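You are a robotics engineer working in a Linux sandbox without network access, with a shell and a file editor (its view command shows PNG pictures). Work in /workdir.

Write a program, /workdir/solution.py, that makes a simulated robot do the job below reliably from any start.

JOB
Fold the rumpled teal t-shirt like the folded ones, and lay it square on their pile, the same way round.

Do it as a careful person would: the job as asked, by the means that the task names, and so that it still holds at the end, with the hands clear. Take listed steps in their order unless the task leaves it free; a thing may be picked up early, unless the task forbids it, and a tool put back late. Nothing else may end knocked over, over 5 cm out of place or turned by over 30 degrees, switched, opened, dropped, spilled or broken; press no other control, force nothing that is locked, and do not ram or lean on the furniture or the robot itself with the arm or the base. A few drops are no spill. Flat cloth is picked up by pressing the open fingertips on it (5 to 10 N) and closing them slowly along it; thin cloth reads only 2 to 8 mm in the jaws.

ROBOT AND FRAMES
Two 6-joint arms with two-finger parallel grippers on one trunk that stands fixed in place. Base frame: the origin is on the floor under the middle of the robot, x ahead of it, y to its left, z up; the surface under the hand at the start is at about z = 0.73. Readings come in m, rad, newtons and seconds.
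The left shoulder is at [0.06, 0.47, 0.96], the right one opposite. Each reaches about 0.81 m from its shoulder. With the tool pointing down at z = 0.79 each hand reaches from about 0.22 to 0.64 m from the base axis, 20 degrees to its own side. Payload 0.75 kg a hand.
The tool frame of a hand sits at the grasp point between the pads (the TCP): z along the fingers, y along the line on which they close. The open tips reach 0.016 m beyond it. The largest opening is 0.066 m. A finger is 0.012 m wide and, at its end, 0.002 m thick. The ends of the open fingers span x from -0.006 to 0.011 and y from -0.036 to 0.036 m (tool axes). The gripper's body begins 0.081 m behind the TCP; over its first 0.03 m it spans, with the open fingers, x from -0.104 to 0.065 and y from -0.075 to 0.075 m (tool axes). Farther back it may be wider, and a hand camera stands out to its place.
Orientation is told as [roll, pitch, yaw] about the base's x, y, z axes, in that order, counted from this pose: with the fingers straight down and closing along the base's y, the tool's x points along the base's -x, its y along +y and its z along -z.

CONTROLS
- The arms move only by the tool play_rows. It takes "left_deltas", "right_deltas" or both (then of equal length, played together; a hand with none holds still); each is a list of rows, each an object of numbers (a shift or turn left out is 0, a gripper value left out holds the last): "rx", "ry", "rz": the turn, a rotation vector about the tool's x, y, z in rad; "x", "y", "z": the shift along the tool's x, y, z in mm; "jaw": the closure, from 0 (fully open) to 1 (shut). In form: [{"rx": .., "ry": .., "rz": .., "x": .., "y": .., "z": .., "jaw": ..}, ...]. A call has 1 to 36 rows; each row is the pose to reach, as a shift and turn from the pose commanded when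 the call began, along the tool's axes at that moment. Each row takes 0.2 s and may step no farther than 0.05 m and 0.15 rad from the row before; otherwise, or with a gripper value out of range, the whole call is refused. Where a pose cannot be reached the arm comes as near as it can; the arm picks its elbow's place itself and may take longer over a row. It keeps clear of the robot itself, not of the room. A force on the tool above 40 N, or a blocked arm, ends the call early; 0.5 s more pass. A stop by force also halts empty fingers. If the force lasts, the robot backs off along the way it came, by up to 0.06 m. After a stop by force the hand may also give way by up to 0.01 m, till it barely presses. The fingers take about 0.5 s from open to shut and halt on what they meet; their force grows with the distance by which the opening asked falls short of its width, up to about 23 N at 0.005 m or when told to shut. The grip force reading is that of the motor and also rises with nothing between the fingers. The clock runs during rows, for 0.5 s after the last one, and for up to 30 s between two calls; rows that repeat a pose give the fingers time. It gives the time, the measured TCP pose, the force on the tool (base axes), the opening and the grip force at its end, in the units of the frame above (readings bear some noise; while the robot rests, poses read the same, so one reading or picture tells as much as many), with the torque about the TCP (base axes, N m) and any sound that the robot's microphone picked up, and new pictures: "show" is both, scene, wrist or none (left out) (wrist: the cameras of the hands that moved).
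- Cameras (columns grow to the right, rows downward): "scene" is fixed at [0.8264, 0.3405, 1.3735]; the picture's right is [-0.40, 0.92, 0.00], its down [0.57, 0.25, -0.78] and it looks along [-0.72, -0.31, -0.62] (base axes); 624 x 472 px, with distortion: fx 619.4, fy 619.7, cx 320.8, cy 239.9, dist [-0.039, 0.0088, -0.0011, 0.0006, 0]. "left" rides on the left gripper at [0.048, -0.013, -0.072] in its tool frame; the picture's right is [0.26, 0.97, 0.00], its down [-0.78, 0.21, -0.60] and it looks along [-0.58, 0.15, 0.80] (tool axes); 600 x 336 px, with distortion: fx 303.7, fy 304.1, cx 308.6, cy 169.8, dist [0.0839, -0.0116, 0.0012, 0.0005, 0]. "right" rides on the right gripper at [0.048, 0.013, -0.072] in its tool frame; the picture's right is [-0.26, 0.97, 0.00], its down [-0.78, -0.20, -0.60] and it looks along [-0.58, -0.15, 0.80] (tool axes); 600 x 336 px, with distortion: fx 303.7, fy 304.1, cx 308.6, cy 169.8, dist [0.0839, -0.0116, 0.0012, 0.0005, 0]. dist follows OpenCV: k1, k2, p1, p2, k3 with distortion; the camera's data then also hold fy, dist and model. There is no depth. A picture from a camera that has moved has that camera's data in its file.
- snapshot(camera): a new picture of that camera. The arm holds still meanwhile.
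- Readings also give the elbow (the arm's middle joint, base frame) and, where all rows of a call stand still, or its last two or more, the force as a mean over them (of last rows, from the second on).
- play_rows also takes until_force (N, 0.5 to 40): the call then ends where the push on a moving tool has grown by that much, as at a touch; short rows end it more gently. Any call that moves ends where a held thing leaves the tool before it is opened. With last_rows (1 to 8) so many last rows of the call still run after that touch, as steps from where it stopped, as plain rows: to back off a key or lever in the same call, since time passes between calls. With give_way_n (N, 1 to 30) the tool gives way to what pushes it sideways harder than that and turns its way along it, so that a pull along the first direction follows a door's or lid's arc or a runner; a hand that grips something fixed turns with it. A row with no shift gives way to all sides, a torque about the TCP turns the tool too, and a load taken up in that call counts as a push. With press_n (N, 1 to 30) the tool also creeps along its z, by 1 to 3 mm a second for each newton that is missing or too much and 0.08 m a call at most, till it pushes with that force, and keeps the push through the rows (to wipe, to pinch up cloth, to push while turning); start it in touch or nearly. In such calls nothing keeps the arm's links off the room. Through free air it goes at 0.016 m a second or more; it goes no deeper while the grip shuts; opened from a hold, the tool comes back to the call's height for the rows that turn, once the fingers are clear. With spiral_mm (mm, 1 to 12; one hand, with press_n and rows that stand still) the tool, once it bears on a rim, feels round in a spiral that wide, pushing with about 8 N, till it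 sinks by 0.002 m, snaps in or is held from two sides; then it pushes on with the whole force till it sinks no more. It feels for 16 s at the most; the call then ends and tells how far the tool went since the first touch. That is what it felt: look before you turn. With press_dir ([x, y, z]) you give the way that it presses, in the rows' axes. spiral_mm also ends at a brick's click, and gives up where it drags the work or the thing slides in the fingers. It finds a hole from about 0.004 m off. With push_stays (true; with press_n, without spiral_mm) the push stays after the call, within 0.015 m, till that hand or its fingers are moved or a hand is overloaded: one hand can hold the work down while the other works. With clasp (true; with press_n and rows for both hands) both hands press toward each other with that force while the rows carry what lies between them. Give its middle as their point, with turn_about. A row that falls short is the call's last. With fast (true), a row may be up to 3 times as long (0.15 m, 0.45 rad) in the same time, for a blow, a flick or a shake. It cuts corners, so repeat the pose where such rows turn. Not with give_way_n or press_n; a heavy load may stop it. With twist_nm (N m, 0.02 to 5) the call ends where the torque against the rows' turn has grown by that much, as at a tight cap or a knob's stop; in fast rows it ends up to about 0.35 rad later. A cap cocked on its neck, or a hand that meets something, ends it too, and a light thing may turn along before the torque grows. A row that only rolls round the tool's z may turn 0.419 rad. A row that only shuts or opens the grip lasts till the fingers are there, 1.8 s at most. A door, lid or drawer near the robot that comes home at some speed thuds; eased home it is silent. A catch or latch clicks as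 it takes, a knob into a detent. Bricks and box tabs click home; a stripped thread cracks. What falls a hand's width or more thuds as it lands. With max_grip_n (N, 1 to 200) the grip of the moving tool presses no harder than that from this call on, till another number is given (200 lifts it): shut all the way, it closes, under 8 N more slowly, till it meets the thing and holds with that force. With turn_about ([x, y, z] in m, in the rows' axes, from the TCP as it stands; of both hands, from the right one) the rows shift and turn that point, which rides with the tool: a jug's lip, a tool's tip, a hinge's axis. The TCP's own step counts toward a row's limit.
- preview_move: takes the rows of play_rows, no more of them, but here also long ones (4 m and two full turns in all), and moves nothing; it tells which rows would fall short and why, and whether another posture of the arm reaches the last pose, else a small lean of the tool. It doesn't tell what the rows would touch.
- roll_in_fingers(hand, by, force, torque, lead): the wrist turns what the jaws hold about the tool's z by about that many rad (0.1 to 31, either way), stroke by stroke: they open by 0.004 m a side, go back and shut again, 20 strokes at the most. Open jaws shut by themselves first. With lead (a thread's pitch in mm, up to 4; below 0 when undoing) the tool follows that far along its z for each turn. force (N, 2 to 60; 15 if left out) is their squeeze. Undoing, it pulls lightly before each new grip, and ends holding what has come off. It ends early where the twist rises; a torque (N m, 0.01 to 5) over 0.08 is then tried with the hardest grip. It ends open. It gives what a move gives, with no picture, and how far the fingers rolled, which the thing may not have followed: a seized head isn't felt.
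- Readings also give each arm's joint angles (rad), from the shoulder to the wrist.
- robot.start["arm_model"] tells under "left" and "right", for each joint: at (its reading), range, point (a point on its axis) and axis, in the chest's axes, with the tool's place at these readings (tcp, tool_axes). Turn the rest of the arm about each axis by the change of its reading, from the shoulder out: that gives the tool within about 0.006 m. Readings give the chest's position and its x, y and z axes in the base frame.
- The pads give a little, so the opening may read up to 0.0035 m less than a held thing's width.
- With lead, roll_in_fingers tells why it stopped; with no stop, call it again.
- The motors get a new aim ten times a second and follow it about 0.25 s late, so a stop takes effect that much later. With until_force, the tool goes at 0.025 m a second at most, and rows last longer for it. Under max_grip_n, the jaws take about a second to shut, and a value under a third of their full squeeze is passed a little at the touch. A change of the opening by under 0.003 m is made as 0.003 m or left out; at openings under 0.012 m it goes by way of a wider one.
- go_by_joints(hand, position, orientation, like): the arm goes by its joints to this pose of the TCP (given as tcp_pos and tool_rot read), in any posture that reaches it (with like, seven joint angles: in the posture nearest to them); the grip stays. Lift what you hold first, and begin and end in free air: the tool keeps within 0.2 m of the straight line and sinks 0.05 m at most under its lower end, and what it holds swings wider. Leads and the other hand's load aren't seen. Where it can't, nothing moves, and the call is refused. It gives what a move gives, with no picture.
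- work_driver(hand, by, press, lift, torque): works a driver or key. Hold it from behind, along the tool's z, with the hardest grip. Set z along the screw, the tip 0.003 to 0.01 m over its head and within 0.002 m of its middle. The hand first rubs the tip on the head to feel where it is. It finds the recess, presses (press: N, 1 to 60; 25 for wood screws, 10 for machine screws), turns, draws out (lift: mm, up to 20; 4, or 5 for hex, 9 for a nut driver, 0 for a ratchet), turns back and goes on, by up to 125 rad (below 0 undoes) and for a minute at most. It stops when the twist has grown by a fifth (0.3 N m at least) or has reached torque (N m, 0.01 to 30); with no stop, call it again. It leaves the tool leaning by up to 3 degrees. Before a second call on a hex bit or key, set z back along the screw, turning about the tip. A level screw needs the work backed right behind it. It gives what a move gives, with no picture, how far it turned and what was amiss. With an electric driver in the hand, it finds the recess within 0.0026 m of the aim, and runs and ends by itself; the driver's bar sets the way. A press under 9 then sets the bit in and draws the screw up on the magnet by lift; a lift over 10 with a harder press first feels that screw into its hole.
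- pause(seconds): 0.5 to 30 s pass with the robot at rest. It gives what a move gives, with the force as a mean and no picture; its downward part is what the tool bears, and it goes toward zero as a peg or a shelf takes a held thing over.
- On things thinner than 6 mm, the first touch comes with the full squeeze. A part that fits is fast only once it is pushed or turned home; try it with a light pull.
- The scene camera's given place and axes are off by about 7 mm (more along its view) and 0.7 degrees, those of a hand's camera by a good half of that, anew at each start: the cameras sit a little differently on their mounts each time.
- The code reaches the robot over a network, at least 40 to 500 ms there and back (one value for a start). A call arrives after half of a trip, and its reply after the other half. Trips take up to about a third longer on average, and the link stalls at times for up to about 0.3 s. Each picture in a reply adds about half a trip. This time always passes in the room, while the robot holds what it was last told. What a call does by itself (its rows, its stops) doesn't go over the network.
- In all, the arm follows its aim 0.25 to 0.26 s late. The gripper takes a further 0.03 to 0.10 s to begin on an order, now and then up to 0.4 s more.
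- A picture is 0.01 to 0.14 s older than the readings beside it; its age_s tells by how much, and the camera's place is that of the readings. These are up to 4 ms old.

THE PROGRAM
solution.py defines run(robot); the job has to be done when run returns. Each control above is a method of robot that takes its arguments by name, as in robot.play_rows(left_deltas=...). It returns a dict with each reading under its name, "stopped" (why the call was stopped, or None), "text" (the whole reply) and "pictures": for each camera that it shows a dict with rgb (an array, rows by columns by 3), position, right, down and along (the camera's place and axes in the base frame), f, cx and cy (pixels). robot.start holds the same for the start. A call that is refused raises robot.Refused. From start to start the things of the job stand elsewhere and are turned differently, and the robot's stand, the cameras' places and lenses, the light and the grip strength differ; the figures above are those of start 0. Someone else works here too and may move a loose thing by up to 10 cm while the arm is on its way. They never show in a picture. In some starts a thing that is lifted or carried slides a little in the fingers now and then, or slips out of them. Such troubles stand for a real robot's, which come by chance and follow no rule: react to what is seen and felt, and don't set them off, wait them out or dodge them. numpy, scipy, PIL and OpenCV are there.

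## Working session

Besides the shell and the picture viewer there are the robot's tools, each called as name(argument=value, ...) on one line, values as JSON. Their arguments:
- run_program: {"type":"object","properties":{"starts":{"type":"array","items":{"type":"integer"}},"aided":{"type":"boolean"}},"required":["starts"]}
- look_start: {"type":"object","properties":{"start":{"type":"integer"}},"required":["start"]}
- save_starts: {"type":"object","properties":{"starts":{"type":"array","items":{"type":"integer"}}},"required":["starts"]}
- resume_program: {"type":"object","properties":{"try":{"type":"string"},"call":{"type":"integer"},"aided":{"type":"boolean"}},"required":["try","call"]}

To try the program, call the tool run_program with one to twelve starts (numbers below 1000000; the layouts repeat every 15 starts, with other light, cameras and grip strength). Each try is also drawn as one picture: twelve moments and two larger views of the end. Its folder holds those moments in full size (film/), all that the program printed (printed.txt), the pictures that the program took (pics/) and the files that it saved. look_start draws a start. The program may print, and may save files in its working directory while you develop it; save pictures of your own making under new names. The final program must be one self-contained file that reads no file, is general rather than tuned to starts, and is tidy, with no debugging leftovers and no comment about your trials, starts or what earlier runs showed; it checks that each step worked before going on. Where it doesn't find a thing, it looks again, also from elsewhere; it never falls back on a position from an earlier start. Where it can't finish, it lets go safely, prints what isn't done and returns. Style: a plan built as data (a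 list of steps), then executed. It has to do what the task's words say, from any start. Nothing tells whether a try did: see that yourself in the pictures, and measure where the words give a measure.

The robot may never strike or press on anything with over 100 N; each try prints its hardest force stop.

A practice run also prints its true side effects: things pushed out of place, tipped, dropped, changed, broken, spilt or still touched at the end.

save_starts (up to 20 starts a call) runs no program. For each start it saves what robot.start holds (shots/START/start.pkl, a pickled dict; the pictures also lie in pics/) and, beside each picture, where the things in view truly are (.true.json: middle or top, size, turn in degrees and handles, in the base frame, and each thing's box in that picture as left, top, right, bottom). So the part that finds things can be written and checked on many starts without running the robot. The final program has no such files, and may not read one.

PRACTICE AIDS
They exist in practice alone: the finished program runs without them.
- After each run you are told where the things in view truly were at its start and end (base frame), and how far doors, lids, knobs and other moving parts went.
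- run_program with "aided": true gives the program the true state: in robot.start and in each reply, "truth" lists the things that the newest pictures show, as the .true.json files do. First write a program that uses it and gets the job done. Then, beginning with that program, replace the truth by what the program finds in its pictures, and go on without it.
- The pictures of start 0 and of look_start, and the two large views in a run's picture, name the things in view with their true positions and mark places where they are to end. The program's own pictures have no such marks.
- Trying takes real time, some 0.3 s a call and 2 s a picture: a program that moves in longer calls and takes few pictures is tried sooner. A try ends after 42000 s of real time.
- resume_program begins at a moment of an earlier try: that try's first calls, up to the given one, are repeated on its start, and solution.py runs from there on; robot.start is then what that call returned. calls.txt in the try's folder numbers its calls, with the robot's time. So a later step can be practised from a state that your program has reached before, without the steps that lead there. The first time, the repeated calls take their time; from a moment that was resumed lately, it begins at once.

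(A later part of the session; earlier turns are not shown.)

```bash
cd /workdir; cat src/p4_plan.py
```

```text
# ---------------------------------------------------------------- choosing poses

# Postures for looking, the same for both hands but mirrored: x, y, z, yaw, pitch, roll.
OVERVIEWS = [(0.48, 0.14, 1.15, 0.6, -0.6, -0.6), (0.4, 0.3, 1.2, 0.4, -0.4, -0.4), (0.28, 0.29, 1.2, 0.7, -0.7, -0.3)]
SURVEY = [(0.3, 0.27, 1.15, 1.8, -0.8, -0.5), (0.53, 0.24, 1.05, 1.8, -0.8, 0.5), (0.38, 0.15, 1.25, 0.8, -0.5, -0.6),
          *OVERVIEWS, (0.41, 0.13, 0.98, -0.5, -0.4, -0.6), (0.5, 0.2, 0.98, -1.0, -0.3, 0.5),
          (0.57, 0.25, 0.98, -2.3, -0.1, 0.4), (0.54, 0.13, 0.98, -2.7, -0.2, 0.3), (0.54, 0.29, 0.98, -2.6, 0.1, 0.0),
          (0.37, 0.13, 1.25, -2.7, -0.9, 0.5), (0.29, 0.22, 1.15, 2.4, -0.8, -0.6)]


def posture(arm, x, y, z, yaw, pitch, roll):
    return Pose(np.array([x, y * arm.side, z]), tool_axes(yaw * arm.side, pitch, roll * arm.side))


def vantage(sample, points, z, earlier):
    """A pose from which the camera of a sample view sees these points whole, sharply and from a new side."""
    arm, random = sample.arm, np.random.default_rng(len(earlier))
    yaw, pitch, roll, distance, across, down = random.uniform(
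        (-np.pi, -1.0, -0.7, 0.25, -0.25, -0.25), (np.pi, 0.6, 0.7, 0.6, 0.25, 0.05), (30000, 6)).T
    axes = tool_axes(yaw, pitch, roll)
    camera = axes @ sample.mount.axes
    sight = np.einsum("nij,nj->ni", camera, at(across + 1j * down, 1.0))
    origin = at(points.mean(), z) - distance[:, None] * sight
    position = origin - axes @ sample.mount.position
    free = np.pad(~arm.fingers[1:-1, 1:-1], 1).astype(np.uint8)
    margin = cv2.remap(cv2.distanceTransform(free, cv2.DIST_L2, 3),
                       sample.pixels_of((at(points, z) - origin[:, None]) @ camera), None, cv2.INTER_NEAREST)
    slant = flat(sight) / -sight[:, 2]
    cost = (arm.strain(position, axes, 0.88) + excess((0.97 - position[:, 2]) / 0.02) + excess((position[:, 0] - 0.72) / 0.03)
            + excess(-position[:, 1] * arm.side / 0.03) + excess((18 - margin) / 6).sum(1)
            + 5 * distance + np.abs(slant) ** 2 + 0.03 * ((arm.solve(position, axes)[0] - arm.angles) ** 2).sum(1))
    for view in earlier:
        ray = at(points.mean(), z) - view.camera().position
        cost += 4 * np.exp(-np.abs(slant - flat(ray) / -ray[2]) ** 2 / 0.4 ** 2)
    return Pose(position[cost.argmin()], axes[cost.argmin()])


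# Fingertips with cloth between them: their middle and height, the line from the right hand to the left,
# how far apart they are, and how far the fingers had best lean ahead, square to that line.
Hold = namedtuple("Hold", "middle z line span lean", defaults=(0.0, 0.0))


def tip_of(arm, hold):
    return at(hold.middle + arm.side * hold.line * hold.span / 2, hold.z)


def pinches(first, second):
    """The two ways of taking a pair of points, one with each hand."""
    return [Hold((first + second) / 2, TABLE_Z, sign * unit(first - second), np.abs(first - second)) for sign in (1, -1)]


class Leans:
    """Attitudes that a hand may take on a line of cloth, and how awkward it is to pinch in each.

    The fingers close across the line, or along it where they are `astride` an edge. In the pinch the line between
    their tips has one of the `tilts`. `care` tells how much twisting the cloth matters, `stride` how far a joint
    may turn from one hold to the next.
    """

    def __init__(self, yaws, pitches, rolls, care, stride, tilts=(0.0,), astride=False):
        self.care, self.stride = care, stride
        yaw, pitch, roll = (part.ravel() for part in np.meshgrid(yaws, pitches, rolls))
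        self.axes = tool_axes(yaw + astride * np.pi / 2, pitch, roll)
        self.ahead = np.arctan2(-self.axes[:, 1, 2], -self.axes[:, 2, 2])
        self.awkward = care * yaw ** 2 + pitch ** 2 + excess((np.abs(pitch) - 0.6) / 0.1) + 60 * roll ** 2
        self.pinching = {side: np.flatnonzero(np.isclose(roll[:, None], side * np.array(tilts)).any(1)
                                              & (np.abs(pitch) < 0.8) & (care * yaw ** 2 < 2.5)) for side in (1, -1)}


def fan(most, count):
    return np.linspace(-most, most, count)


ROUGH = Leans([0.0], fan(0.9, 13), fan(1.4, 9), 6, 3.0)
WRY = Leans(fan(0.6, 5), fan(0.75, 11), [0.0], 6, 3.0)
FINE = Leans(fan(0.9, 13), fan(0.9, 13), fan(1.5, 21), 6, 1.2)
LOOSE = Leans(fan(1.5, 13), fan(0.9, 13), fan(1.5, 11), 0.4, 1.5)
THICK = Leans(fan(0.6, 9), fan(0.9, 13), fan(1.2, 17), 6, 1.2, fan(0.3, 5))
ROUGH_THICK = Leans(fan(0.3, 3), fan(0.6, 9), fan(0.3, 5), 6, 3.0, fan(0.3, 5))
ASTRIDE = Leans(fan(0.6, 9), fan(1.35, 19), fan(0.975, 14), 6, 1.2, [0.075], True)
ROUGH_ASTRIDE = Leans([0.0], fan(1.2, 11), [-0.675, -0.375, -0.075, 0.075, 0.375, 0.675], 6, 3.0, [0.075], True)


def crowding(arm, hold, axes):
    """Grows from 0 as the gripper's body nears the plane halfway to the other hand."""
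    span = np.asarray(hold.span)[..., None]
    inward = -arm.side * flat(gripper_body(-FINGERTIP * axes[..., 2], axes)) / np.asarray(hold.line)[..., None, None]
    return (span > 0) * excess((inward.real.max(-1) + 0.014 - span / 2) / 0.005)


def route(arm, holds, leans):
    """How hard it is to pinch at the first hold and go through the others, and the hand's axes at each.

    The fields of the holds may be arrays, to weigh many moves at once.
    """
    totals, attitudes = [], []
    for facing in (1, -1):
        total, chosen, angles, pinching = 0, [], [], leans.pinching[arm.side * facing]
        twist = leans.care * (1 - leans.axes[pinching, 0] @ leans.axes[:, 0].T)
        for hold in holds:
            axes = ((tool_axes(np.angle(facing * hold.line)) @ FINGERS_DOWN)[..., None, :, :]
                    @ (leans.axes if chosen else leans.axes[pinching]))
            tip = tip_of(arm, hold)[..., None, :]
            cost = 3 * arm.strain(tip - FINGERTIP * axes[..., 2], axes) + 3 * crowding(arm, hold, axes)
            if chosen:
                cost = (cost + 0.25 * (facing * leans.ahead - np.asarray(hold.lean)[..., None]) ** 2)[..., None, :] + twist
                axes = np.take_along_axis(axes, cost.argmin(-1)[..., None, None], -3)
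                total = total + cost.min(-1)
            else:
                total = cost + leans.awkward[pinching]
            chosen.append(axes)
            angles.append(arm.solve(tip - FINGERTIP * axes[..., 2], axes)[0])
        totals.append(total + 10 * excess(np.abs(np.diff(angles, axis=0)) - leans.stride).sum((0, -1)))
        attitudes.append(np.stack(chosen, -3))
    totals, attitudes = np.concatenate(totals, -1), np.concatenate(attitudes, -4)
    return totals.min(-1), np.take_along_axis(attitudes, totals.argmin(-1)[..., None, None, None, None], -4)[..., 0, :, :, :]


def effort(arms, holds, leans=ROUGH):
    """A rough measure of how hard these moves are; the hands should not cross."""
    return sum(route(arm, holds, leans)[0] for arm in arms) + (len(arms) > 1) * excess((-holds[0].line.imag - 0.2) / 0.15)


def stretch(arms, holds):
    """A still rougher measure: it grows from 0 as the holds get too far from the shoulders."""
    return sum(excess((np.linalg.norm(tip_of(arm, hold) - arm.shoulder, axis=-1) - 0.72) / 0.03) for hold in holds for arm in arms)


def gap(poses):
    """The least distance between the middle lines of the two arms."""
    lines = []
    for arm, pose in poses.items():
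        joints = arm.links(arm.solve(*pose)[0])[0]
        lines.append(np.r_[np.linspace(joints[2], joints[4], 7), np.linspace(joints[4], pose.position, 5)])
    return np.linalg.norm(lines[0][:, None] - lines[1], axis=-1).min() if len(lines) > 1 else np.inf


# The poses of the hands at each hold, and the number of the hold at which the cloth hangs before it is laid down.
Move = namedtuple("Move", "cost holds poses hang")


def plan_move(arms, lift, lay, leans=FINE):
    holds = lift + lay
    cost, poses = 0, [{} for _ in holds]
    for arm in arms:
        own, attitudes = route(arm, holds, leans)
        for hold, axes, stop in zip(holds, attitudes, poses):
            stop[arm] = Pose(tip_of(arm, hold) - FINGERTIP * axes[:, 2], axes)
        cost += own
    return Move(cost + sum(excess((0.135 - gap(stop)) / 0.01) for stop in poses), holds, poses, len(lift))


def swing_between(first, last):
    """The angle from one line of the hands to another, the way round that does not cross the arms."""
    return np.angle(last / 1j) - np.angle(first / 1j)


def lifting(pinch, hang, clear):
    """Holds that take the cloth from the pinch straight up by `clear` and then round to where it hangs."""
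    swing = swing_between(pinch.line, hang.line)
    count = max(3, int(np.ceil(abs(swing) / 0.45)))
    return [pinch] + [Hold(pinch.middle + share * (hang.middle - pinch.middle),
                           pinch.z + max(np.sqrt(share) * (hang.z - pinch.z), clear), pinch.line * np.exp(1j * share * swing),
                           pinch.span + share * (hang.span - pinch.span), share * hang.lean)
                      for share in np.arange(count) / count]


# How cloth is laid down by dragging it: the span of the hands; their way, as distance still to go and
# height; the outline that the cloth will have, as distance behind the hands + i * place along their line;
# and how far it is first lifted straight up.
Drape = namedtuple("Drape", "span way outline clear", defaults=(0.06,))


def drape_holds(drape, middle, line, trail, floor=TABLE_Z):
    return [Hold(middle - 1j * line * trail * behind, floor + height, line, drape.span, 0.5 * trail)
            for behind, height in drape.way]


def cramp(room, points):
    """Grows from 0 as cloth at these points nears the bounds of the room."""
    margin = ROOM_GRID.sample(room, points)
    return (excess((0.015 - margin) / 0.012) + 0.15 * excess(1 - margin / 0.06)).sum(0)


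def plan_drape(arms, room, pinch, drape, trail, afterwards, leans=FINE):
    """The best move that takes the cloth at the pinch and lays it down again within the room.

    The cloth comes to lie ahead of the hands' line if `trail` is 1 and behind it if -1. `afterwards` tells how
    hard the next step would be, given a function that places points of the drape's outline on the table.
    """
    middles = ROOM_GRID.points[::4, ::4][room[::4, ::4] > 0]
    middles, lines = (part.ravel() for part in np.meshgrid(middles, 1j * np.exp(1j * np.radians(np.arange(-96, 97, 6)))))

    def place(local):
        return middles + lines * (local.imag - 1j * trail * local.real)

    cost = cramp(room, place(drape.outline[:, None])) + 0.3 * swing_between(pinch.line, lines) ** 2
    best = np.argsort(cost + stretch(arms, drape_holds(drape, middles, lines, trail)))[:1600]
    best = np.r_[best[:100], best[100::3]]
    middles, lines, cost = middles[best], lines[best], cost[best]
    cost = cost + afterwards(place)
    holds = drape_holds(drape, middles, lines, trail)
    rough = cost + effort(arms, [holds[-1] if leans is LOOSE else pinch._replace(line=pinch.line + 0 * lines)] + holds,
                          ROUGH_ASTRIDE if leans is ASTRIDE else ROUGH)
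    moves = []
    for k in np.argsort(rough)[:8]:
        holds = drape_holds(drape, middles[k], lines[k], trail)
        move = plan_move(arms, lifting(pinch, holds[0], drape.clear), holds, leans)
        moves.append(move._replace(cost=move.cost + cost[k]))
    return min(moves, key=lambda move: move.cost)


def poking(arm, points, z, inward):
    """A move in one attitude that sets the end of the shut fingers on each point; they lean toward `inward`."""
    axes = tool_axes(*(part.ravel() for part in np.meshgrid(
        np.linspace(-np.pi, np.pi, 48, endpoint=False), np.linspace(-1.1, 1.1, 23), np.linspace(-1.1, 1.1, 23))))
    ends = np.array([(-0.006, 0.0, FINGERTIP), (0.011, 0.0, FINGERTIP)]) @ np.swapaxes(axes, -1, -2)
    end = np.take_along_axis(ends, ends[..., 2].argmin(-1)[:, None, None], 1)[:, 0]
    lean = (flat(axes[..., 2]) / inward).real / -axes[:, 2, 2]
    way = at(np.linspace(points[0], points[-1], 4), z)[:, None] - end
    angles = arm.solve(way, axes)[0]
    cost = (arm.strain(way, axes).sum(0) + excess((0.45 - lean) / 0.05) + 3 * (1 + axes[:, 2, 2])
            + 0.5 * (flat(axes[..., 0]) / inward).real ** 2 + 0.02 * ((angles[0] - arm.angles) ** 2).sum(1)
            + 10 * excess(np.abs(np.diff(angles, axis=0)) - 1).sum((0, 2)))
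    best = cost.argmin()
    return Move(cost[best], points, [{arm: Pose(at(point, z) - end[best], axes[best])} for point in points], 0)
```

```bash
cd /workdir; cat src/p1_arm.py
```

```text
"""Fold the teal t-shirt like the ones on the pile and lay it square on top of them.

The arms are first calibrated against the grain of the table. The shirt is shaken out, laid flat by
its hem, folded under on both sides and halved. It takes both hands to lay it down neatly, so the
pile is drawn within their reach on its board and slid back afterwards. After every step the robot
looks at the shirt and goes on from the furthest step of PLAN whose result it sees.

Points on the table are complex numbers x + iy in the base frame; a direction is one of length 1.
"""
from collections import namedtuple
from functools import cached_property, partial

import cv2
import numpy as np
from scipy.spatial.transform import Rotation

TABLE_Z = 0.73
UP = np.array([0.0, 0.0, 1.0])


class Setback(Exception):
    """A step did not work out."""


class OutOfReach(Setback):
    """A step cannot be done where the shirt lies now."""


# ---------------------------------------------------------------- geometry

def at(point, z):
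    point = np.asarray(point)
    return np.stack(np.broadcast_arrays(point.real, point.imag, z), -1).astype(float)


def flat(position):
    return position[..., 0] + 1j * position[..., 1]


def unit(vector):
    return vector / np.abs(vector)


def turn(vector):
    return Rotation.from_rotvec(vector).as_matrix()


def turn_between(first, second):
    """The rotation vector, in the axes of `first`, that leads to `second`."""
    return Rotation.from_matrix(first.T @ second).as_rotvec()


def excess(value):
    return np.maximum(value, 0.0) ** 2


FINGERS_DOWN = np.diag([-1.0, 1.0, -1.0])


def tool_axes(yaw, pitch=0.0, roll=0.0):
    """The hand's camera faces `yaw`; the fingers lean ahead by `pitch` and to the left by `roll`."""
    angles = np.stack(np.broadcast_arrays(yaw, -np.asarray(pitch), roll), -1)
    matrices = Rotation.from_euler("ZYX", angles.reshape(-1, 3)).as_matrix()
    return matrices.reshape(angles.shape[:-1] + (3, 3)) @ FINGERS_DOWN


# ---------------------------------------------------------------- arms

ELBOW = np.array([0.0596, 0.0, 0.3])
UPPER_ARM, ELBOW_OFFSET = np.linalg.norm(ELBOW), np.arctan2(ELBOW[0], ELBOW[2])
FOREARM, HAND, FINGERTIP, JAW_SPAN = 0.3, 0.2, 0.016, 0.066
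WRIST_REACH, FULL_STRETCH = 0.58, 0.598
STAND_FRONT, STAND_TOP = 0.175, 0.85
GRIPPER_BODY = np.array([(x, side * y, z) for side in (1, -1) for x, y, z in (
    (0.068, 0.03, -0.081), (0.03, 0.075, -0.081), (-0.03, 0.075, -0.081), (-0.104, 0.03, -0.081),
    (-0.118, 0.02, -0.12), (0.07, 0.02, -0.12), (0.0, 0.055, -0.04), (0.0, 0.04, -HAND))])
# Expected size of an arm's errors: joint offsets, shift and tilt of its base, shift and turn of its camera.
ERROR_SIZES = np.array([0.01, 0.01, 0.012, 0.04, 0.04, 0.07] + [0.004, 0.004, 0.012, 0.004, 0.004]
                       + [0.004] * 3 + [0.007] * 3)
ARM_ERRORS = 11

Pose = namedtuple("Pose", "position axes")


class Wall(namedtuple("Wall", "point outward")):
    """An edge of the table beyond which other furniture may stand."""

    def beyond(self, points):
        return ((points - self.point) / self.outward).real


def gripper_body(position, axes):
    return position[..., None, :] + GRIPPER_BODY @ np.swapaxes(axes, -1, -2)


class Arm:
    """Kinematics of one arm, and the difference between where it reads and where it truly is."""

    def __init__(self, name, side):
        self.name, self.side = name, side
        self.shoulder = np.array([0.06, 0.47 * side, 0.96])
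        self.errors = np.zeros(len(ERROR_SIZES))
        self.opening, self.walls = JAW_SPAN, []
        self.read = self.angles = self.width = self.command = self.goal = self.trim = self.fingers = None

    def take_reading(self, reply):
        axes = Rotation.from_euler("xyz", reply[f"{self.name}_tool_rot"]).as_matrix() @ FINGERS_DOWN
        self.read = Pose(np.array(reply[f"{self.name}_tcp_pos"]), axes)
        self.angles = np.delete(reply[f"{self.name}_joint angles"], 2)
        self.angles[[0, 3, 5]] *= -self.side
        self.width = reply[f"{self.name}_gripper_width"]

    def stay(self):
        """Take the place where the hand has come to rest as the one commanded."""
        self.command, self.goal, self.trim = self.read, self.pose(), np.zeros(3)

    def settle(self):
        """From now on make up for how far the hand rests from its goal; False if that is too far."""
        miss = self.goal.position - self.pose().position
        close = np.linalg.norm(miss) < 0.035
        self.trim = self.trim + close * miss
        return close

    def links(self, angles):
        """A point on each joint's axis, that axis, and the pose of the tool."""
        position, axes, points, hinges = self.shoulder, np.eye(3), [], []
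        for angle, hinge, link in zip(angles, np.eye(3)[[2, 1, 1, 2, 1, 2]],
                                      (0 * UP, ELBOW, FOREARM * UP, 0 * UP, 0 * UP, HAND * UP)):
            points.append(position)
            hinges.append(axes @ hinge)
            axes = axes @ turn(angle * hinge)
            position = position + axes @ link
        return np.array(points), np.array(hinges), Pose(position, axes)

    def solve(self, position, axes):
        """Joint angles for any number of poses, and the distance of the wrist from the shoulder."""
        wrist = position - HAND * axes[..., 2] - self.shoulder
        distance = np.linalg.norm(wrist, axis=-1)
        swing = np.angle(flat(wrist))
        bend = np.arccos(np.clip((distance ** 2 - UPPER_ARM ** 2 - FOREARM ** 2) / (2 * UPPER_ARM * FOREARM), -1, 1))
        lean = np.arctan2(np.abs(flat(wrist)), wrist[..., 2]) - np.angle(UPPER_ARM + FOREARM * np.exp(1j * bend))
        out = np.exp(1j * swing)
        forearm = np.stack([at(out * np.cos(lean + bend), -np.sin(lean + bend)), at(1j * out, 0.0),
                            at(out * np.sin(lean + bend), np.cos(lean + bend))], -2)
        hand = forearm @ axes
        return np.stack([swing, lean - ELBOW_OFFSET, bend + ELBOW_OFFSET,
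                         np.arctan2(hand[..., 1, 2], hand[..., 0, 2]), np.arccos(np.clip(hand[..., 2, 2], -1, 1)),
                         np.arctan2(hand[..., 2, 1], -hand[..., 2, 0])], -1), distance

    def strain(self, position, axes, floor=TABLE_Z):
        """Grows from 0 as a pose nears the arm's limits or the gripper nears the floor, the stand or a wall."""
        angles, distance = self.solve(position, axes)
        body = gripper_body(position, axes)
        off_stand = np.minimum(np.maximum(body[..., 0] - STAND_FRONT, body[..., 2] - STAND_TOP).min(-1),
                               np.maximum(position[..., 0] - STAND_FRONT - 0.01, position[..., 2] - STAND_TOP))
        berth = np.interp(body[..., 2], (0.97, 1.0, 1.15, 1.25), (0.065, 0.0, 0.0, -0.3))
        walls = sum(excess((berth + wall.beyond(flat(body))).max(-1) / 0.012) for wall in self.walls)
        return (walls + excess((distance - WRIST_REACH) / 0.015) + excess((np.abs(angles[..., 0]) - 1.6) / 0.2)
                + excess((angles[..., 1] - 1.12) / 0.07)
                + excess((angles[..., 2] - 2.9) / 0.12) + excess((np.abs(angles[..., 3]) - 2.0) / 0.4)
                + excess((angles[..., 4] - 2.0) / 0.12) + excess((0.45 - angles[..., 4]) / 0.2)
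                + excess((np.abs(angles[..., 5]) - 2.8) / 0.15)
                + excess((floor + 0.03 - body[..., 2].min(-1)) / 0.012) + excess((0.037 - off_stand) / 0.01))

    def error_slope(self, angles, point):
        """How each of the errors shifts and turns something that rides on the hand at this point."""
        points, hinges, tool = self.links(angles)
        eye, zero = np.eye(3), np.zeros((3, 3))
        tilt = np.cross(eye[:2], point - at(0.4, TABLE_Z)).T
        return np.block([[np.cross(hinges, point - points).T, eye, tilt, tool.axes, zero],
                         [hinges.T, zero, eye[:, :2], zero, tool.axes]])

    def corrected(self, pose, angles, sign):
        twist = sign * self.error_slope(angles, pose.position)[:, :ARM_ERRORS] @ self.errors[:ARM_ERRORS]
        return Pose(pose.position + twist[:3], turn(twist[3:]) @ pose.axes)

    def pose(self):
        """Where the tool truly is."""
        return self.corrected(self.read, self.angles, 1)

    def aim(self, pose):
        """The pose to command so that the tool truly comes to this one, as far as the arm is long enough."""
        position, axes = self.corrected(pose, self.solve(*pose)[0], -1)
        wrist = position + self.trim - HAND * axes[:, 2] - self.shoulder
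        return Pose(position + self.trim - wrist * max(1 - FULL_STRETCH / np.linalg.norm(wrist), 0.0), axes)


# ---------------------------------------------------------------- motion

ROW_SHIFT, ROW_TURN, ROWS_PER_CALL, FAST_PACE = 0.045, 0.135, 36, 3

# Where the hands go next ({arm: Pose}), how wide they open on the way, and in how many rows at least.
Way = namedtuple("Way", "poses opening rows", defaults=(None, 1))


def rows_needed(first, second):
    return max(np.linalg.norm(second.position - first.position) / ROW_SHIFT,
               np.linalg.norm(turn_between(first.axes, second.axes)) / ROW_TURN)


def straight(arm, start, end, share):
    return Pose(start.position + share * (end.position - start.position),
                start.axes @ turn(share * turn_between(start.axes, end.axes)))


def by_joints(arm, start, end, share):
    """Between two poses in free air; the hand does not dip on the way."""
    first, last = arm.solve(*start)[0], arm.solve(*end)[0]
    position, axes = arm.links(first + share * (last - first))[2]
    lowest = min(start.position[2] + share * (end.position[2] - start.position[2]), 1.0)
    return Pose(position + max(lowest - position[2], 0.0) * UP, axes)


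class Body:
    """Moves both arms through true poses and keeps their readings."""

    def __init__(self, robot):
        self.robot = robot
        self.arms = self.left, self.right = Arm("left", 1), Arm("right", -1)
        self.reply = robot.start
        for arm in self.arms:
            arm.take_reading(robot.start)
            arm.stay()

    def move(self, *ways, between=straight, show=None, **options):
        """Go through the ways; returns why the robot stopped early, or None."""
        arms = [arm for arm in self.arms if any(arm in way.poses for way in ways)]
        paths = {arm: [(arm.goal, arm.opening)] for arm in arms}
        pace = FAST_PACE if options.get("fast") else 1
        for way in ways:
            ends = {arm: (paths[arm][-1][0], way.poses.get(arm) or paths[arm][-1][0]) for arm in arms}
            samples = [[between(arm, *ends[arm], k / 8) for k in range(9)] for arm in arms]
            count = max(way.rows, int(np.ceil(8 / pace * max(rows_needed(*pair) for poses in samples
                                                             for pair in zip(poses, poses[1:])))))
            for arm in arms:
                before = paths[arm][-1][1]
                after = way.opening if way.opening is not None and arm in way.poses else before
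                paths[arm] += [(between(arm, *ends[arm], k / count), before + (after - before) * k / count)
                               for k in range(1, count + 1)]
        return self.play({arm: path[1:] for arm, path in paths.items()}, pace, show, **options)

    def play(self, paths, pace, show, **options):
        length = len(next(iter(paths.values())))
        for first in range(0, length, ROWS_PER_CALL):
            call = dict(options)
            if show and first + ROWS_PER_CALL >= length:
                call["show"] = show
            for arm, path in paths.items():
                call[f"{arm.name}_deltas"] = self.rows(arm, path[first:first + ROWS_PER_CALL], pace)
            self.reply = self.robot.play_rows(**call)
            for arm in self.arms:
                arm.take_reading(self.reply)
            short = [arm for arm in paths if any(key.startswith(f"{arm.name} hand out") for key in self.reply)]
            behind = max(np.linalg.norm(arm.read.position - arm.command.position) for arm in paths) > 0.04
            stopped = self.reply["stopped"] or ("a hand fell short" if short and behind else None)
            for arm in paths if stopped else short:
                arm.stay()
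            if stopped:
                return stopped
        return None

    @staticmethod
    def rows(arm, path, pace):
        origin, rows = arm.command, []
        for arm.goal, arm.opening in path:
            aim = arm.aim(arm.goal)
            arm.command = straight(arm, arm.command, aim, 1 / max(rows_needed(arm.command, aim) / (1.08 * pace), 1))
            numbers = [*1000 * origin.axes.T @ (arm.command.position - origin.position),
                       *turn_between(origin.axes, arm.command.axes), np.clip(1 - arm.opening / JAW_SPAN, 0, 1)]
            rows.append(dict(zip(("x", "y", "z", "rx", "ry", "rz", "jaw"), map(float, numbers))))
        return rows

    def views(self):
        """The hand cameras' pictures of the last reply."""
        pictures = self.reply.get("pictures") or {}
        return [View(arm, pictures[arm.name]) for arm in self.arms if arm.name in pictures]
```

```bash
cd /workdir; cat src/p3_find.py; sed -n 335,345p src/p5_job.py | head -0; grep -n "def fetch" -A 12 src/p5_job.py
```

```text
# ---------------------------------------------------------------- finding things

ROOM_GRID = Grid(0.05 - 0.9j, 1.2 + 0.7j, 0.004)
CLOTH_GRID = Grid(0.08 - 0.7j, 1.0 + 0.6j, 0.002)
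CLOTH_Z = TABLE_Z + 0.005

# The small t-shirt as it lies flat.
HEM_WIDTH, SHIRT_LENGTH, NECK_TO_PRINT, NECK_DEPTH = 0.318, 0.43, 0.146, 0.052

# A folded shirt: its middle, the direction of its collar, its size and the height of its top.
Folded = namedtuple("Folded", "middle collar width length top")


def corners_of(folded):
    return folded.middle + folded.collar * (np.array([1, 1, -1, -1]) * folded.length
                                            + np.array([1j, -1j, -1j, 1j]) * folded.width) / 2


def beyond(folded, points):
    """How far these points lie outside a folded shirt's box."""
    local = (points - folded.middle) / folded.collar
    return np.maximum(np.abs(local.real) - folded.length / 2, np.abs(local.imag) - folded.width / 2)


def mosaic(views, grid, z, *kinds):
    """Blend of the views' layers on a plane, the nearest and steepest counting most; and the views per cell."""
    total, weights, count = 0, 0, 0
    for view in views:
        seen, *layers = view.chart(grid, z, *(getattr(view, kind) for kind in kinds))
        weight = seen * (0.002 / view.footprint(grid.points)) ** 3
        total, weights, count = total + weight * np.array(layers), weights + weight, count + seen
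    return (*(total / (weights + 1e-9)), count)


def find_table(views):
    """How far each cell of ROOM_GRID lies inside the table's edge.

    The table is where the views' grain agrees, and the wood of the same colour that adjoins it.
    """
    textures = np.array([grain(view)[0] for view in views])
    pairs = np.abs(textures).sum(0) ** 2 - (textures ** 2).sum(0)
    agreement = blur(textures.sum(0) ** 2 - (textures ** 2).sum(0), 6) / (blur(pairs, 6) + 1)
    sure = morph(GRAIN_GRID.sample(np.pad(agreement[2:-2, 2:-2], 2), ROOM_GRID.points) > 0.65, cv2.MORPH_OPEN, 6)
    sure = filled(outline_of(morph(sure, cv2.MORPH_ERODE, 3)), ROOM_GRID.shape)
    if sure.sum() * ROOM_GRID.cell ** 2 < 0.06:
        return None
    wood, blueness, count = mosaic(views, ROOM_GRID, TABLE_Z, "wood", "blueness")
    alike = (wood > 0.7) & (count >= 2) & (blueness < np.median(blueness[sure & (wood > 0.7)]) + 0.11)
    _, patches = cv2.connectedComponents(morph(alike | sure, cv2.MORPH_OPEN, 6).astype(np.uint8))
    hull = cv2.convexHull(outline_of(patches == np.bincount(patches[sure]).argmax()))
    box = filled(cv2.boxPoints(cv2.minAreaRect(hull)).round().astype(np.int32)[:, None], ROOM_GRID.shape)
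    return ROOM_GRID.depth(filled(hull, ROOM_GRID.shape) | morph(box, cv2.MORPH_OPEN, 28))


def far_edges(table):
    """The edges of the table that face away from the robot."""
    corners = ROOM_GRID.place_of(cv2.boxPoints(cv2.minAreaRect(outline_of(table > 0)))[:, None])
    middles = (corners + np.roll(corners, 1)) / 2
    return [Wall(point, outward) for point, outward in zip(middles, unit(middles - corners.mean())) if outward.real > 0.3]


def spot_pile(views, table):
    """Roughly where the pile's top shirt lies."""
    orange, _ = mosaic(views, ROOM_GRID, TABLE_Z + 0.04, "orange")
    contour = outline_of(morph((orange > 0.5) & (table > -0.08), cv2.MORPH_OPEN, 6))
    if contour is None or cv2.contourArea(contour) * ROOM_GRID.cell ** 2 < 0.01:
        return None
    return ROOM_GRID.points[filled(contour, ROOM_GRID.shape)].mean()


def evenly(points):
    """An outline anticlockwise, smoothed, with a point every 2 mm."""
    if np.sum(points.conj() * np.roll(points, -1)).imag < 0:
        points = points[::-1]
    points = sum(np.roll(points, k) for k in (-1, 0, 1)) / 3
    arc = np.r_[0, np.cumsum(np.abs(np.roll(points, -1) - points))]
    return np.interp(np.arange(0, arc[-1], 0.002), arc, np.r_[points, points[:1]])


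def fit_rectangle(points):
    """Middle, long direction, width and length of the box that most of an outline follows."""
    ways = np.exp(1j * np.radians(np.arange(0, 180, 0.5)))
    local = points * ways.conj()[:, None]
    low, high = (np.percentile([local.real, local.imag], share, axis=2) for share in (8, 92))
    size = high - low
    off = np.minimum(np.abs([local.real, local.imag] - low[..., None]), np.abs([local.real, local.imag] - high[..., None]))
    best = np.argmin(np.where(size[0] >= size[1], np.minimum(off.min(0) ** 2, 0.008 ** 2).sum(1), np.inf))
    return complex(*(low + high)[:, best] / 2) * ways[best], ways[best], size[1, best], size[0, best]


def find_pile(views, near):
    """The pile's top shirt, from views that see it from different sides."""
    grid = Grid(near - 0.22 - 0.22j, near + 0.22 + 0.22j, 0.002)

    def agreement(z):
        charts = [view.chart(grid, z, view.orange) for view in views]
        count, hits = sum(seen for seen, _ in charts), sum(seen * orange for seen, orange in charts)
        return ((hits > count - 0.5) & (count >= 2)).sum() / (((hits > 0.5) & (count >= 2)).sum() + 1)

    z = max(TABLE_Z + np.arange(0.01, 0.12, 0.004), key=agreement)
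    orange, shade, count = mosaic(views, grid, z, "orange", "shade")
    mask = morph(orange > 0.6, cv2.MORPH_OPEN, 2)
    contour = outline_of(mask)
    if contour is None or len(contour) < 200 or (grid.sample(count, grid.place_of(contour)) < 1).mean() > 0.03:
        return None
    outline = evenly(grid.place_of(contour))
    middle, way, width, length = fit_rectangle(outline)
    inside = morph(mask, cv2.MORPH_ERODE, 3)
    lines = np.abs(blur(shade, 0.8) - blur(shade, 2.5))
    local = (grid.points - middle) / way
    ends = [lines[inside & (np.abs(local.imag) < 0.06) & (np.abs(sign * local.real - length / 2 + 0.035) < 0.03)].mean()
            for sign in (1, -1)]
    if not (0.12 < width < length < 0.3 and max(ends) > 1.3 * min(ends)):
        return None
    way = way if ends[0] > ends[1] else -way
    along = ((outline - middle) / way).real
    return Folded(middle + way * (along.max() - length / 2) / 2, way, width, along.max() + length / 2, z + 0.011)


class Cloth:
    """The teal shirt as it lies: its outline, and the print if that shows."""

    def __init__(self, views, z=CLOTH_Z):
        grid, self.z = CLOTH_GRID, z
        teal, yellow, shade, count = mosaic(views, grid, z, "teal", "yellow", "shade")
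        body = morph(teal > 0.7, cv2.MORPH_OPEN, 1)
        emblem = (yellow > 0.5) & morph(body, cv2.MORPH_CLOSE, 22)
        contour = outline_of(morph(body | emblem | (teal + yellow > 0.7) & morph(emblem, cv2.MORPH_DILATE, 2),
                                   cv2.MORPH_CLOSE, 1))
        self.mask = filled(contour, grid.shape)
        self.area = self.mask.sum() * grid.cell ** 2
        self.whole = self.area > 0.008 and (count[morph(self.mask, cv2.MORPH_DILATE, 3)] == 0).sum() < 25
        if self.area == 0:
            return
        self.middle = grid.points[self.mask].mean()
        self.depth = grid.depth(self.mask)
        self.outline = evenly(grid.place_of(contour))
        self.plain = plain = morph(self.mask & ~morph(emblem, cv2.MORPH_DILATE, 2), cv2.MORPH_ERODE, 2)
        self.creases = plain * (blur(shade * plain, 3) / (blur(plain, 3) + 1e-3)
                                - blur(shade * plain, 0.7) / (blur(plain, 0.7) + 1e-3))
        disc = morph(emblem & self.mask, cv2.MORPH_OPEN, 8)
        self.emblem = grid.points[disc].mean() if disc.sum() * grid.cell ** 2 > 0.0012 else None

    def inside(self, points):
        return CLOTH_GRID.sample(self.depth, points)

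    def has_moved(self, views):
        """Whether these views show bare table where the cloth lay."""
        wood, yellow, _ = mosaic(views, CLOTH_GRID, self.z, "wood", "yellow")
        return morph((wood > 0.8) & (yellow < 0.2) & (self.depth > 0.01) & self.plain, cv2.MORPH_OPEN, 3).sum() > 80

    def tips(self, inset):
        """Two points just inside the ends of the cloth's longest extent."""
        spans = np.abs(self.outline[:, None] - self.outline)
        cells = CLOTH_GRID.points[self.mask]
        return [tip + inset * unit(cells[np.abs(cells - tip) < 0.04].mean() - tip)
                for tip in self.outline[list(np.unravel_index(spans.argmax(), spans.shape))]]

    def corners(self, span=15):
        """Indices of the outline's outward corners, and the angles it turns by there."""
        line = self.outline
        bend = np.angle((np.roll(line, -span) - line) / (line - np.roll(line, span)))
        peak = np.max([np.roll(bend, k) for k in range(-span // 2, span // 2 + 1)], 0)
        found = np.flatnonzero((bend == peak) & (bend > 0.7))
        return found, bend[found]

    def hem(self):
        """The stretch of the outline, corner to corner, that is the hem; None if it does not show."""
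        line, best = self.outline, (1.0, None)
        corners, _ = self.corners()
        for first in corners:
            for last in corners:
                edge = np.roll(line, -first)[:(last - first) % len(line) + 1]
                chord = edge[-1] - edge[0]
                if not -0.045 < abs(chord) - HEM_WIDTH < 0.03:
                    continue
                way = unit(chord)
                bow = np.abs(((edge - edge[0]) / way).imag).max()
                behind = edge[0] + chord * np.linspace(0.1, 0.9, 17)[:, None] + 1j * way * np.linspace(0.025, 0.12, 8)
                sides = [np.roll(line, -index)[step * 25] - line[index] for index, step in ((first, -1), (last, 1))]
                skew = max(abs(np.angle(side / (1j * way))) for side in sides)
                stitches = CLOTH_GRID.sample(self.creases, edge[10:-10, None] + 1j * way * np.arange(0.012, 0.03, 0.001))
                doubt = (((abs(chord) - HEM_WIDTH) / 0.06) ** 2 + (bow / 0.04) ** 2 + (skew / 0.9) ** 2
                         + 5 * (self.inside(behind) < 0).mean() + 0.5 * (stitches.mean(0).max() < 0.008))
                if doubt < best[0]:
                    best = (doubt, edge)
        return best[1]

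    def reach(self, points, way, limit=0.4):
        """How far the cloth goes on from each of these points in one direction."""
        steps = np.arange(0, limit, 0.001)
        outside = self.inside(np.asarray(points)[..., None] + np.asarray(way)[..., None] * steps) < 0
        return np.where(outside.any(-1), steps[outside.argmax(-1)], limit)

    def folded(self, top):
        """The shirt's box where it lies folded with the print on top, else None."""
        middle, way, width, length = fit_rectangle(self.outline)
        if self.emblem is None or length > 0.3 or self.area < 0.8 * width * length:
            return None
        way = max((way * 1j ** k for k in range(4)), key=lambda way: ((middle - self.emblem) / way).real)
        local = (self.outline - middle) / way
        crest, neck = np.percentile(local.real, 8), local.real[np.abs(local.imag) < 0.07].max()
        right, left = np.percentile(local.imag, (8, 92))
        return Folded(middle + way * complex(crest + neck, right + left) / 2, way, left - right, neck - crest, top)

    def neck(self, way):
        """The middle of the neck opening, from the collar's seam that curves roughly this way from the print."""
        rise, aside, tilt, curve = (part.ravel() for part in np.meshgrid(
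            np.arange(-0.024, 0.017, 0.002), np.arange(-0.05, 0.0505, 0.002), np.linspace(-0.36, 0.36, 7), (13, 17, 21)))
        across, axis = np.linspace(-0.046, 0.046, 31)[:, None], way * np.exp(1j * tilt)
        lowest = self.emblem + way * (NECK_TO_PRINT - NECK_DEPTH + rise + 1j * aside)
        seam = np.clip(CLOTH_GRID.sample(self.creases, lowest + axis * (curve * across ** 2 + 1j * across)), -0.03, 0.06)
        best = np.argmax(seam.mean(0) - 3 * aside ** 2 - 0.03 * tilt ** 2)
        return lowest[best] + way * self.reach(lowest[best] + 1j * way * np.linspace(-0.065, 0.065, 27), way, 0.075).max()

    def front(self):
        """The shirt's frame where it lies face up from hem to neck, else None."""
        if self.emblem is None:
            return None
        ways = np.exp(1j * np.radians(np.arange(0, 360, 2.0)))[:, None]
        starts = self.emblem + 1j * ways * np.linspace(-0.05, 0.05, 11)
        above, below = self.reach(starts, ways), self.reach(starts, -ways)
        misfit = (np.abs(above - NECK_TO_PRINT).mean(1) + np.abs(below - SHIRT_LENGTH + NECK_TO_PRINT).mean(1)
                  + 3 * below.std(1))
        if misfit.min() > 0.08:
            return None
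        front = Front(self, self.neck(ways[misfit.argmin(), 0]), ways[misfit.argmin(), 0])
        return front if -0.06 < front.length - SHIRT_LENGTH < 0.03 else None


class Front:
    """A shirt lying face up. Its frame has the hem at 0, x toward the neck and y to the left.

    The x axis runs through the neck, parallel to the sides that are folded, or else from the middle of the hem.
    """

    def __init__(self, cloth, neck, way):
        self.cloth, self.neck = cloth, neck
        self.set_way(way)
        for _ in range(2):
            self.open = [side for side in (1, -1) if np.median(self.edge(side, 0.2).imag * side) > 0.13]
            folds = [self.edge(side, 0.34) for side in (1, -1) if side not in self.open]
            slant = (np.mean([np.median(np.angle(fold[12:] - fold[:-12])) for fold in folds]) if folds
                     else np.median(np.angle(self.length - (self.edge(1, 0.14) + self.edge(-1, 0.14)) / 2)))
            self.set_way(self.way * np.exp(1j * np.clip(slant, -0.15, 0.15)))

    def set_way(self, way):
        start = self.neck - way * NECK_TO_PRINT
        self.way, self.length = way, NECK_TO_PRINT + np.median(self.cloth.reach(start + 1j * way * np.linspace(-0.05, 0.05, 11), -way))

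    def place(self, local):
        return self.neck + self.way * (local - self.length)

    def edge(self, side, up_to):
        """One side's edge from the hem up, in the shirt's frame."""
        rows = np.linspace(0.025, up_to, 30)
        return rows + 1j * side * self.cloth.reach(self.place(rows), side * 1j * self.way)

    def half_width(self, side):
        return np.median(side * self.edge(side, 0.34).imag)

    def unevenness(self, side):
        """The most that one side sticks out of its line or falls short of it."""
        local = (self.cloth.outline - self.place(0)) / self.way
        half = self.half_width(side)
        return max((side * local.imag).max() - half, 0.7 * (half - (side * self.edge(side, 0.34).imag).min()))

    def ends(self, offset, inset=0.02):
        """The points just inside hem and shoulder on a line beside the middle."""
        starts = self.place(np.array([0.1, self.length - 0.1]) + 1j * offset)
        ways = np.array([-self.way, self.way])
        return starts + ways * (np.minimum(self.cloth.reach(starts, ways), [0.12, 0.095]) - inset)
286:    def fetch(self):
287-        """Drag the shirt by one end to where both hands can take it."""
288-        if not (self.on_pile or self.is_pile_home()):
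289-            return self.return_pile()
290-        places = ROOM_GRID.points[::6, ::6][self.room()[::6, ::6] > 0.05]
291-        tips, floor = ([self.pile.middle] * 2, self.pile.top) if self.on_pile else (self.cloth.tips(0.024), TABLE_Z)
292-        moves = []
293-        for tip, other in (tips, tips[::-1]):
294-            apart = np.abs(other - places)
295-            costs = (self.pinch_effort(places, places + unit(other - places) * np.clip(apart, 0.3, SHAKE.span))
296-                     + excess((0.38 - apart) / 0.03) + 5 * np.abs(places - tip))
297-            for arm in self.arms:
298-                best = np.argmin(costs + excess((np.abs(places - flat(arm.shoulder)) - 0.64) / 0.02))
```

```bash
cd /workdir; cat dev/mk.sh; cat dev/x7.py; cat dev/x9.py; cat dev/y.py; ls dev; ls runs/022_start111 runs/020_start111
```

```text
#!/bin/bash
cd /workdir; cat src/p*.py dev/wrap.py "${@/#/dev/}" > solution.py
plain_run, plain_print = run, print
def instrument(robot):
    global PLAN, print
    def print(*a): note(*a)
    def wrap(name, before=None, after=None):
        inner = getattr(Job, name)
        def outer(job, *a, **k):
            old = robot.tag
            if before: before(job, *a, **k)
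            try: return inner(job, *a, **k)
            finally:
                if after: after(job, *a, **k)
                robot.tag = old
        setattr(Job, name, outer)
    def tag(t): return lambda job, *a, **k: setattr(robot, 'tag', t)
    def looked(job):
        if job.cloth is not None: note(f'  [{len(robot.log)-1}] {(time.time()-T0)/60:.0f}min', seen(job))
        save(job, robot)
        if time.time()-T0 > LIMIT*60: raise TimeoutError
    def made(job, r): robot.arms = job.arms; JOB.append(job); RESTORE and restore(job); SETUP(job)
    wrap('__init__', after=made); wrap('look', tag('look'), looked); wrap('survey', tag('survey'))
    wrap('measure_pile', tag('pile'), lambda job, near: job.pile and note('    pile', np.round(job.pile.middle, 3), round(np.degrees(np.angle(job.pile.collar))), rigid(robot)))
    wrap('perform', lambda job, move, *a, **k: note(f'    cost {move.cost:.1f}', np.round([move.holds[0].middle, move.holds[-1].middle], 2), np.degrees(np.angle([move.holds[0].line, move.holds[-1].line])).round()))
    wrap('pinch', after=lambda job, poses, o: note('    grip', [a.width for a in poses]))
    wrap('let_go', lambda job, arms, *a: note('    held', [a.width for a in arms]))
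    wrap('pull_taut', after=lambda job, *a: note('    span', round(np.linalg.norm(np.subtract(*[a.goal.position + FINGERTIP * a.goal.axes[:, 2] for a in job.arms])), 3)))
    for step in PLAN: wrap(step.act.__name__, tag(step.act.__name__))
    PLAN = [s._replace(act=getattr(Job, s.act.__name__), name=s.act.__name__) for s in PLAN]
LIMIT = 100; JOB = []; RESTORE = True; SETUP = lambda job: None
def run(robot):
    robot = Logged(robot); instrument(robot); vary()
    try: plain_run(robot)
    except TimeoutError: note('TIME')
    except Exception: note(traceback.format_exc()[-900:]); plain_print('CRASH')
    finally:
        save(JOB[0], robot); note(teal_truth(robot), rigid(robot))
    plain_print(' '.join(l.strip()[:12] for l in open('notes.txt') if l[0] not in ' {' or 'setback' in l))
def run(robot):
    robot = Logged(robot); instrument(robot); job = Job(robot); inner = robot.play_rows
    def play(**k):
        if robot.tag in SCENE: k['show'] = 'both' if k.get('show') else 'scene'
        return inner(**k)
    robot.play_rows = play
    try: script(job, robot)
    except Exception: note(traceback.format_exc()[-700:])
    finally: save(job, robot); note(teal_truth(robot), rigid(robot))
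    plain_print(open('notes.txt').read()[-2500:])
SCENE = ('halve', 'make_way', 'stack')
def script(job, robot):
    global HALVING_GAINS
    HALVING_GAINS = (0.075,)
    job.look(); job.halve(); job.look()
    if job.package is None: return
    job.make_way(); job.look()
base0.py
base1.py
c1.py
c2.py
c3.py
cal0.py
cal1.py
cal2.py
chain.py
chain2.py
dry.py
e1.py
e2.py
e3.py
e4.py
e5.py
e6.py
e7.py
err_31.pkl
err_46.pkl
f0.py
f1.py
f10.py
f11.py
f12.py
f13.py
f14.py
f15.py
f16.py
f17.py
f2.py
f3.py
f4.py
f5.py
f6.py
f7.py
f8.py
f9.py
fake.py
fake_truth.py
g1.py
g2.py
g3.py
g4.py
mk.sh
sheet.py
sub.py
t1.py
t10.py
t2.py
t3.py
t4.py
t5.py
t6.py
t7.py
t8.py
t9.py
v1.py
v2.py
v3.py
v4.py
v5.py
v6.py
v7.py
vis0.py
why.py
wrap.py
x1.py
x2.py
x3.py
x4.py
x5.py
x6.py
x7.py
x8.py
x9.py
y.py
runs/020_start111:
calls.txt
film
film.png
log.pkl
notes.txt
pics
printed.txt
solution.py
state.pkl
trace.txt

runs/022_start111:
calls.txt
film
film.png
log.pkl
notes.txt
pics
printed.txt
solution.py
state.pkl
trace.txt
```

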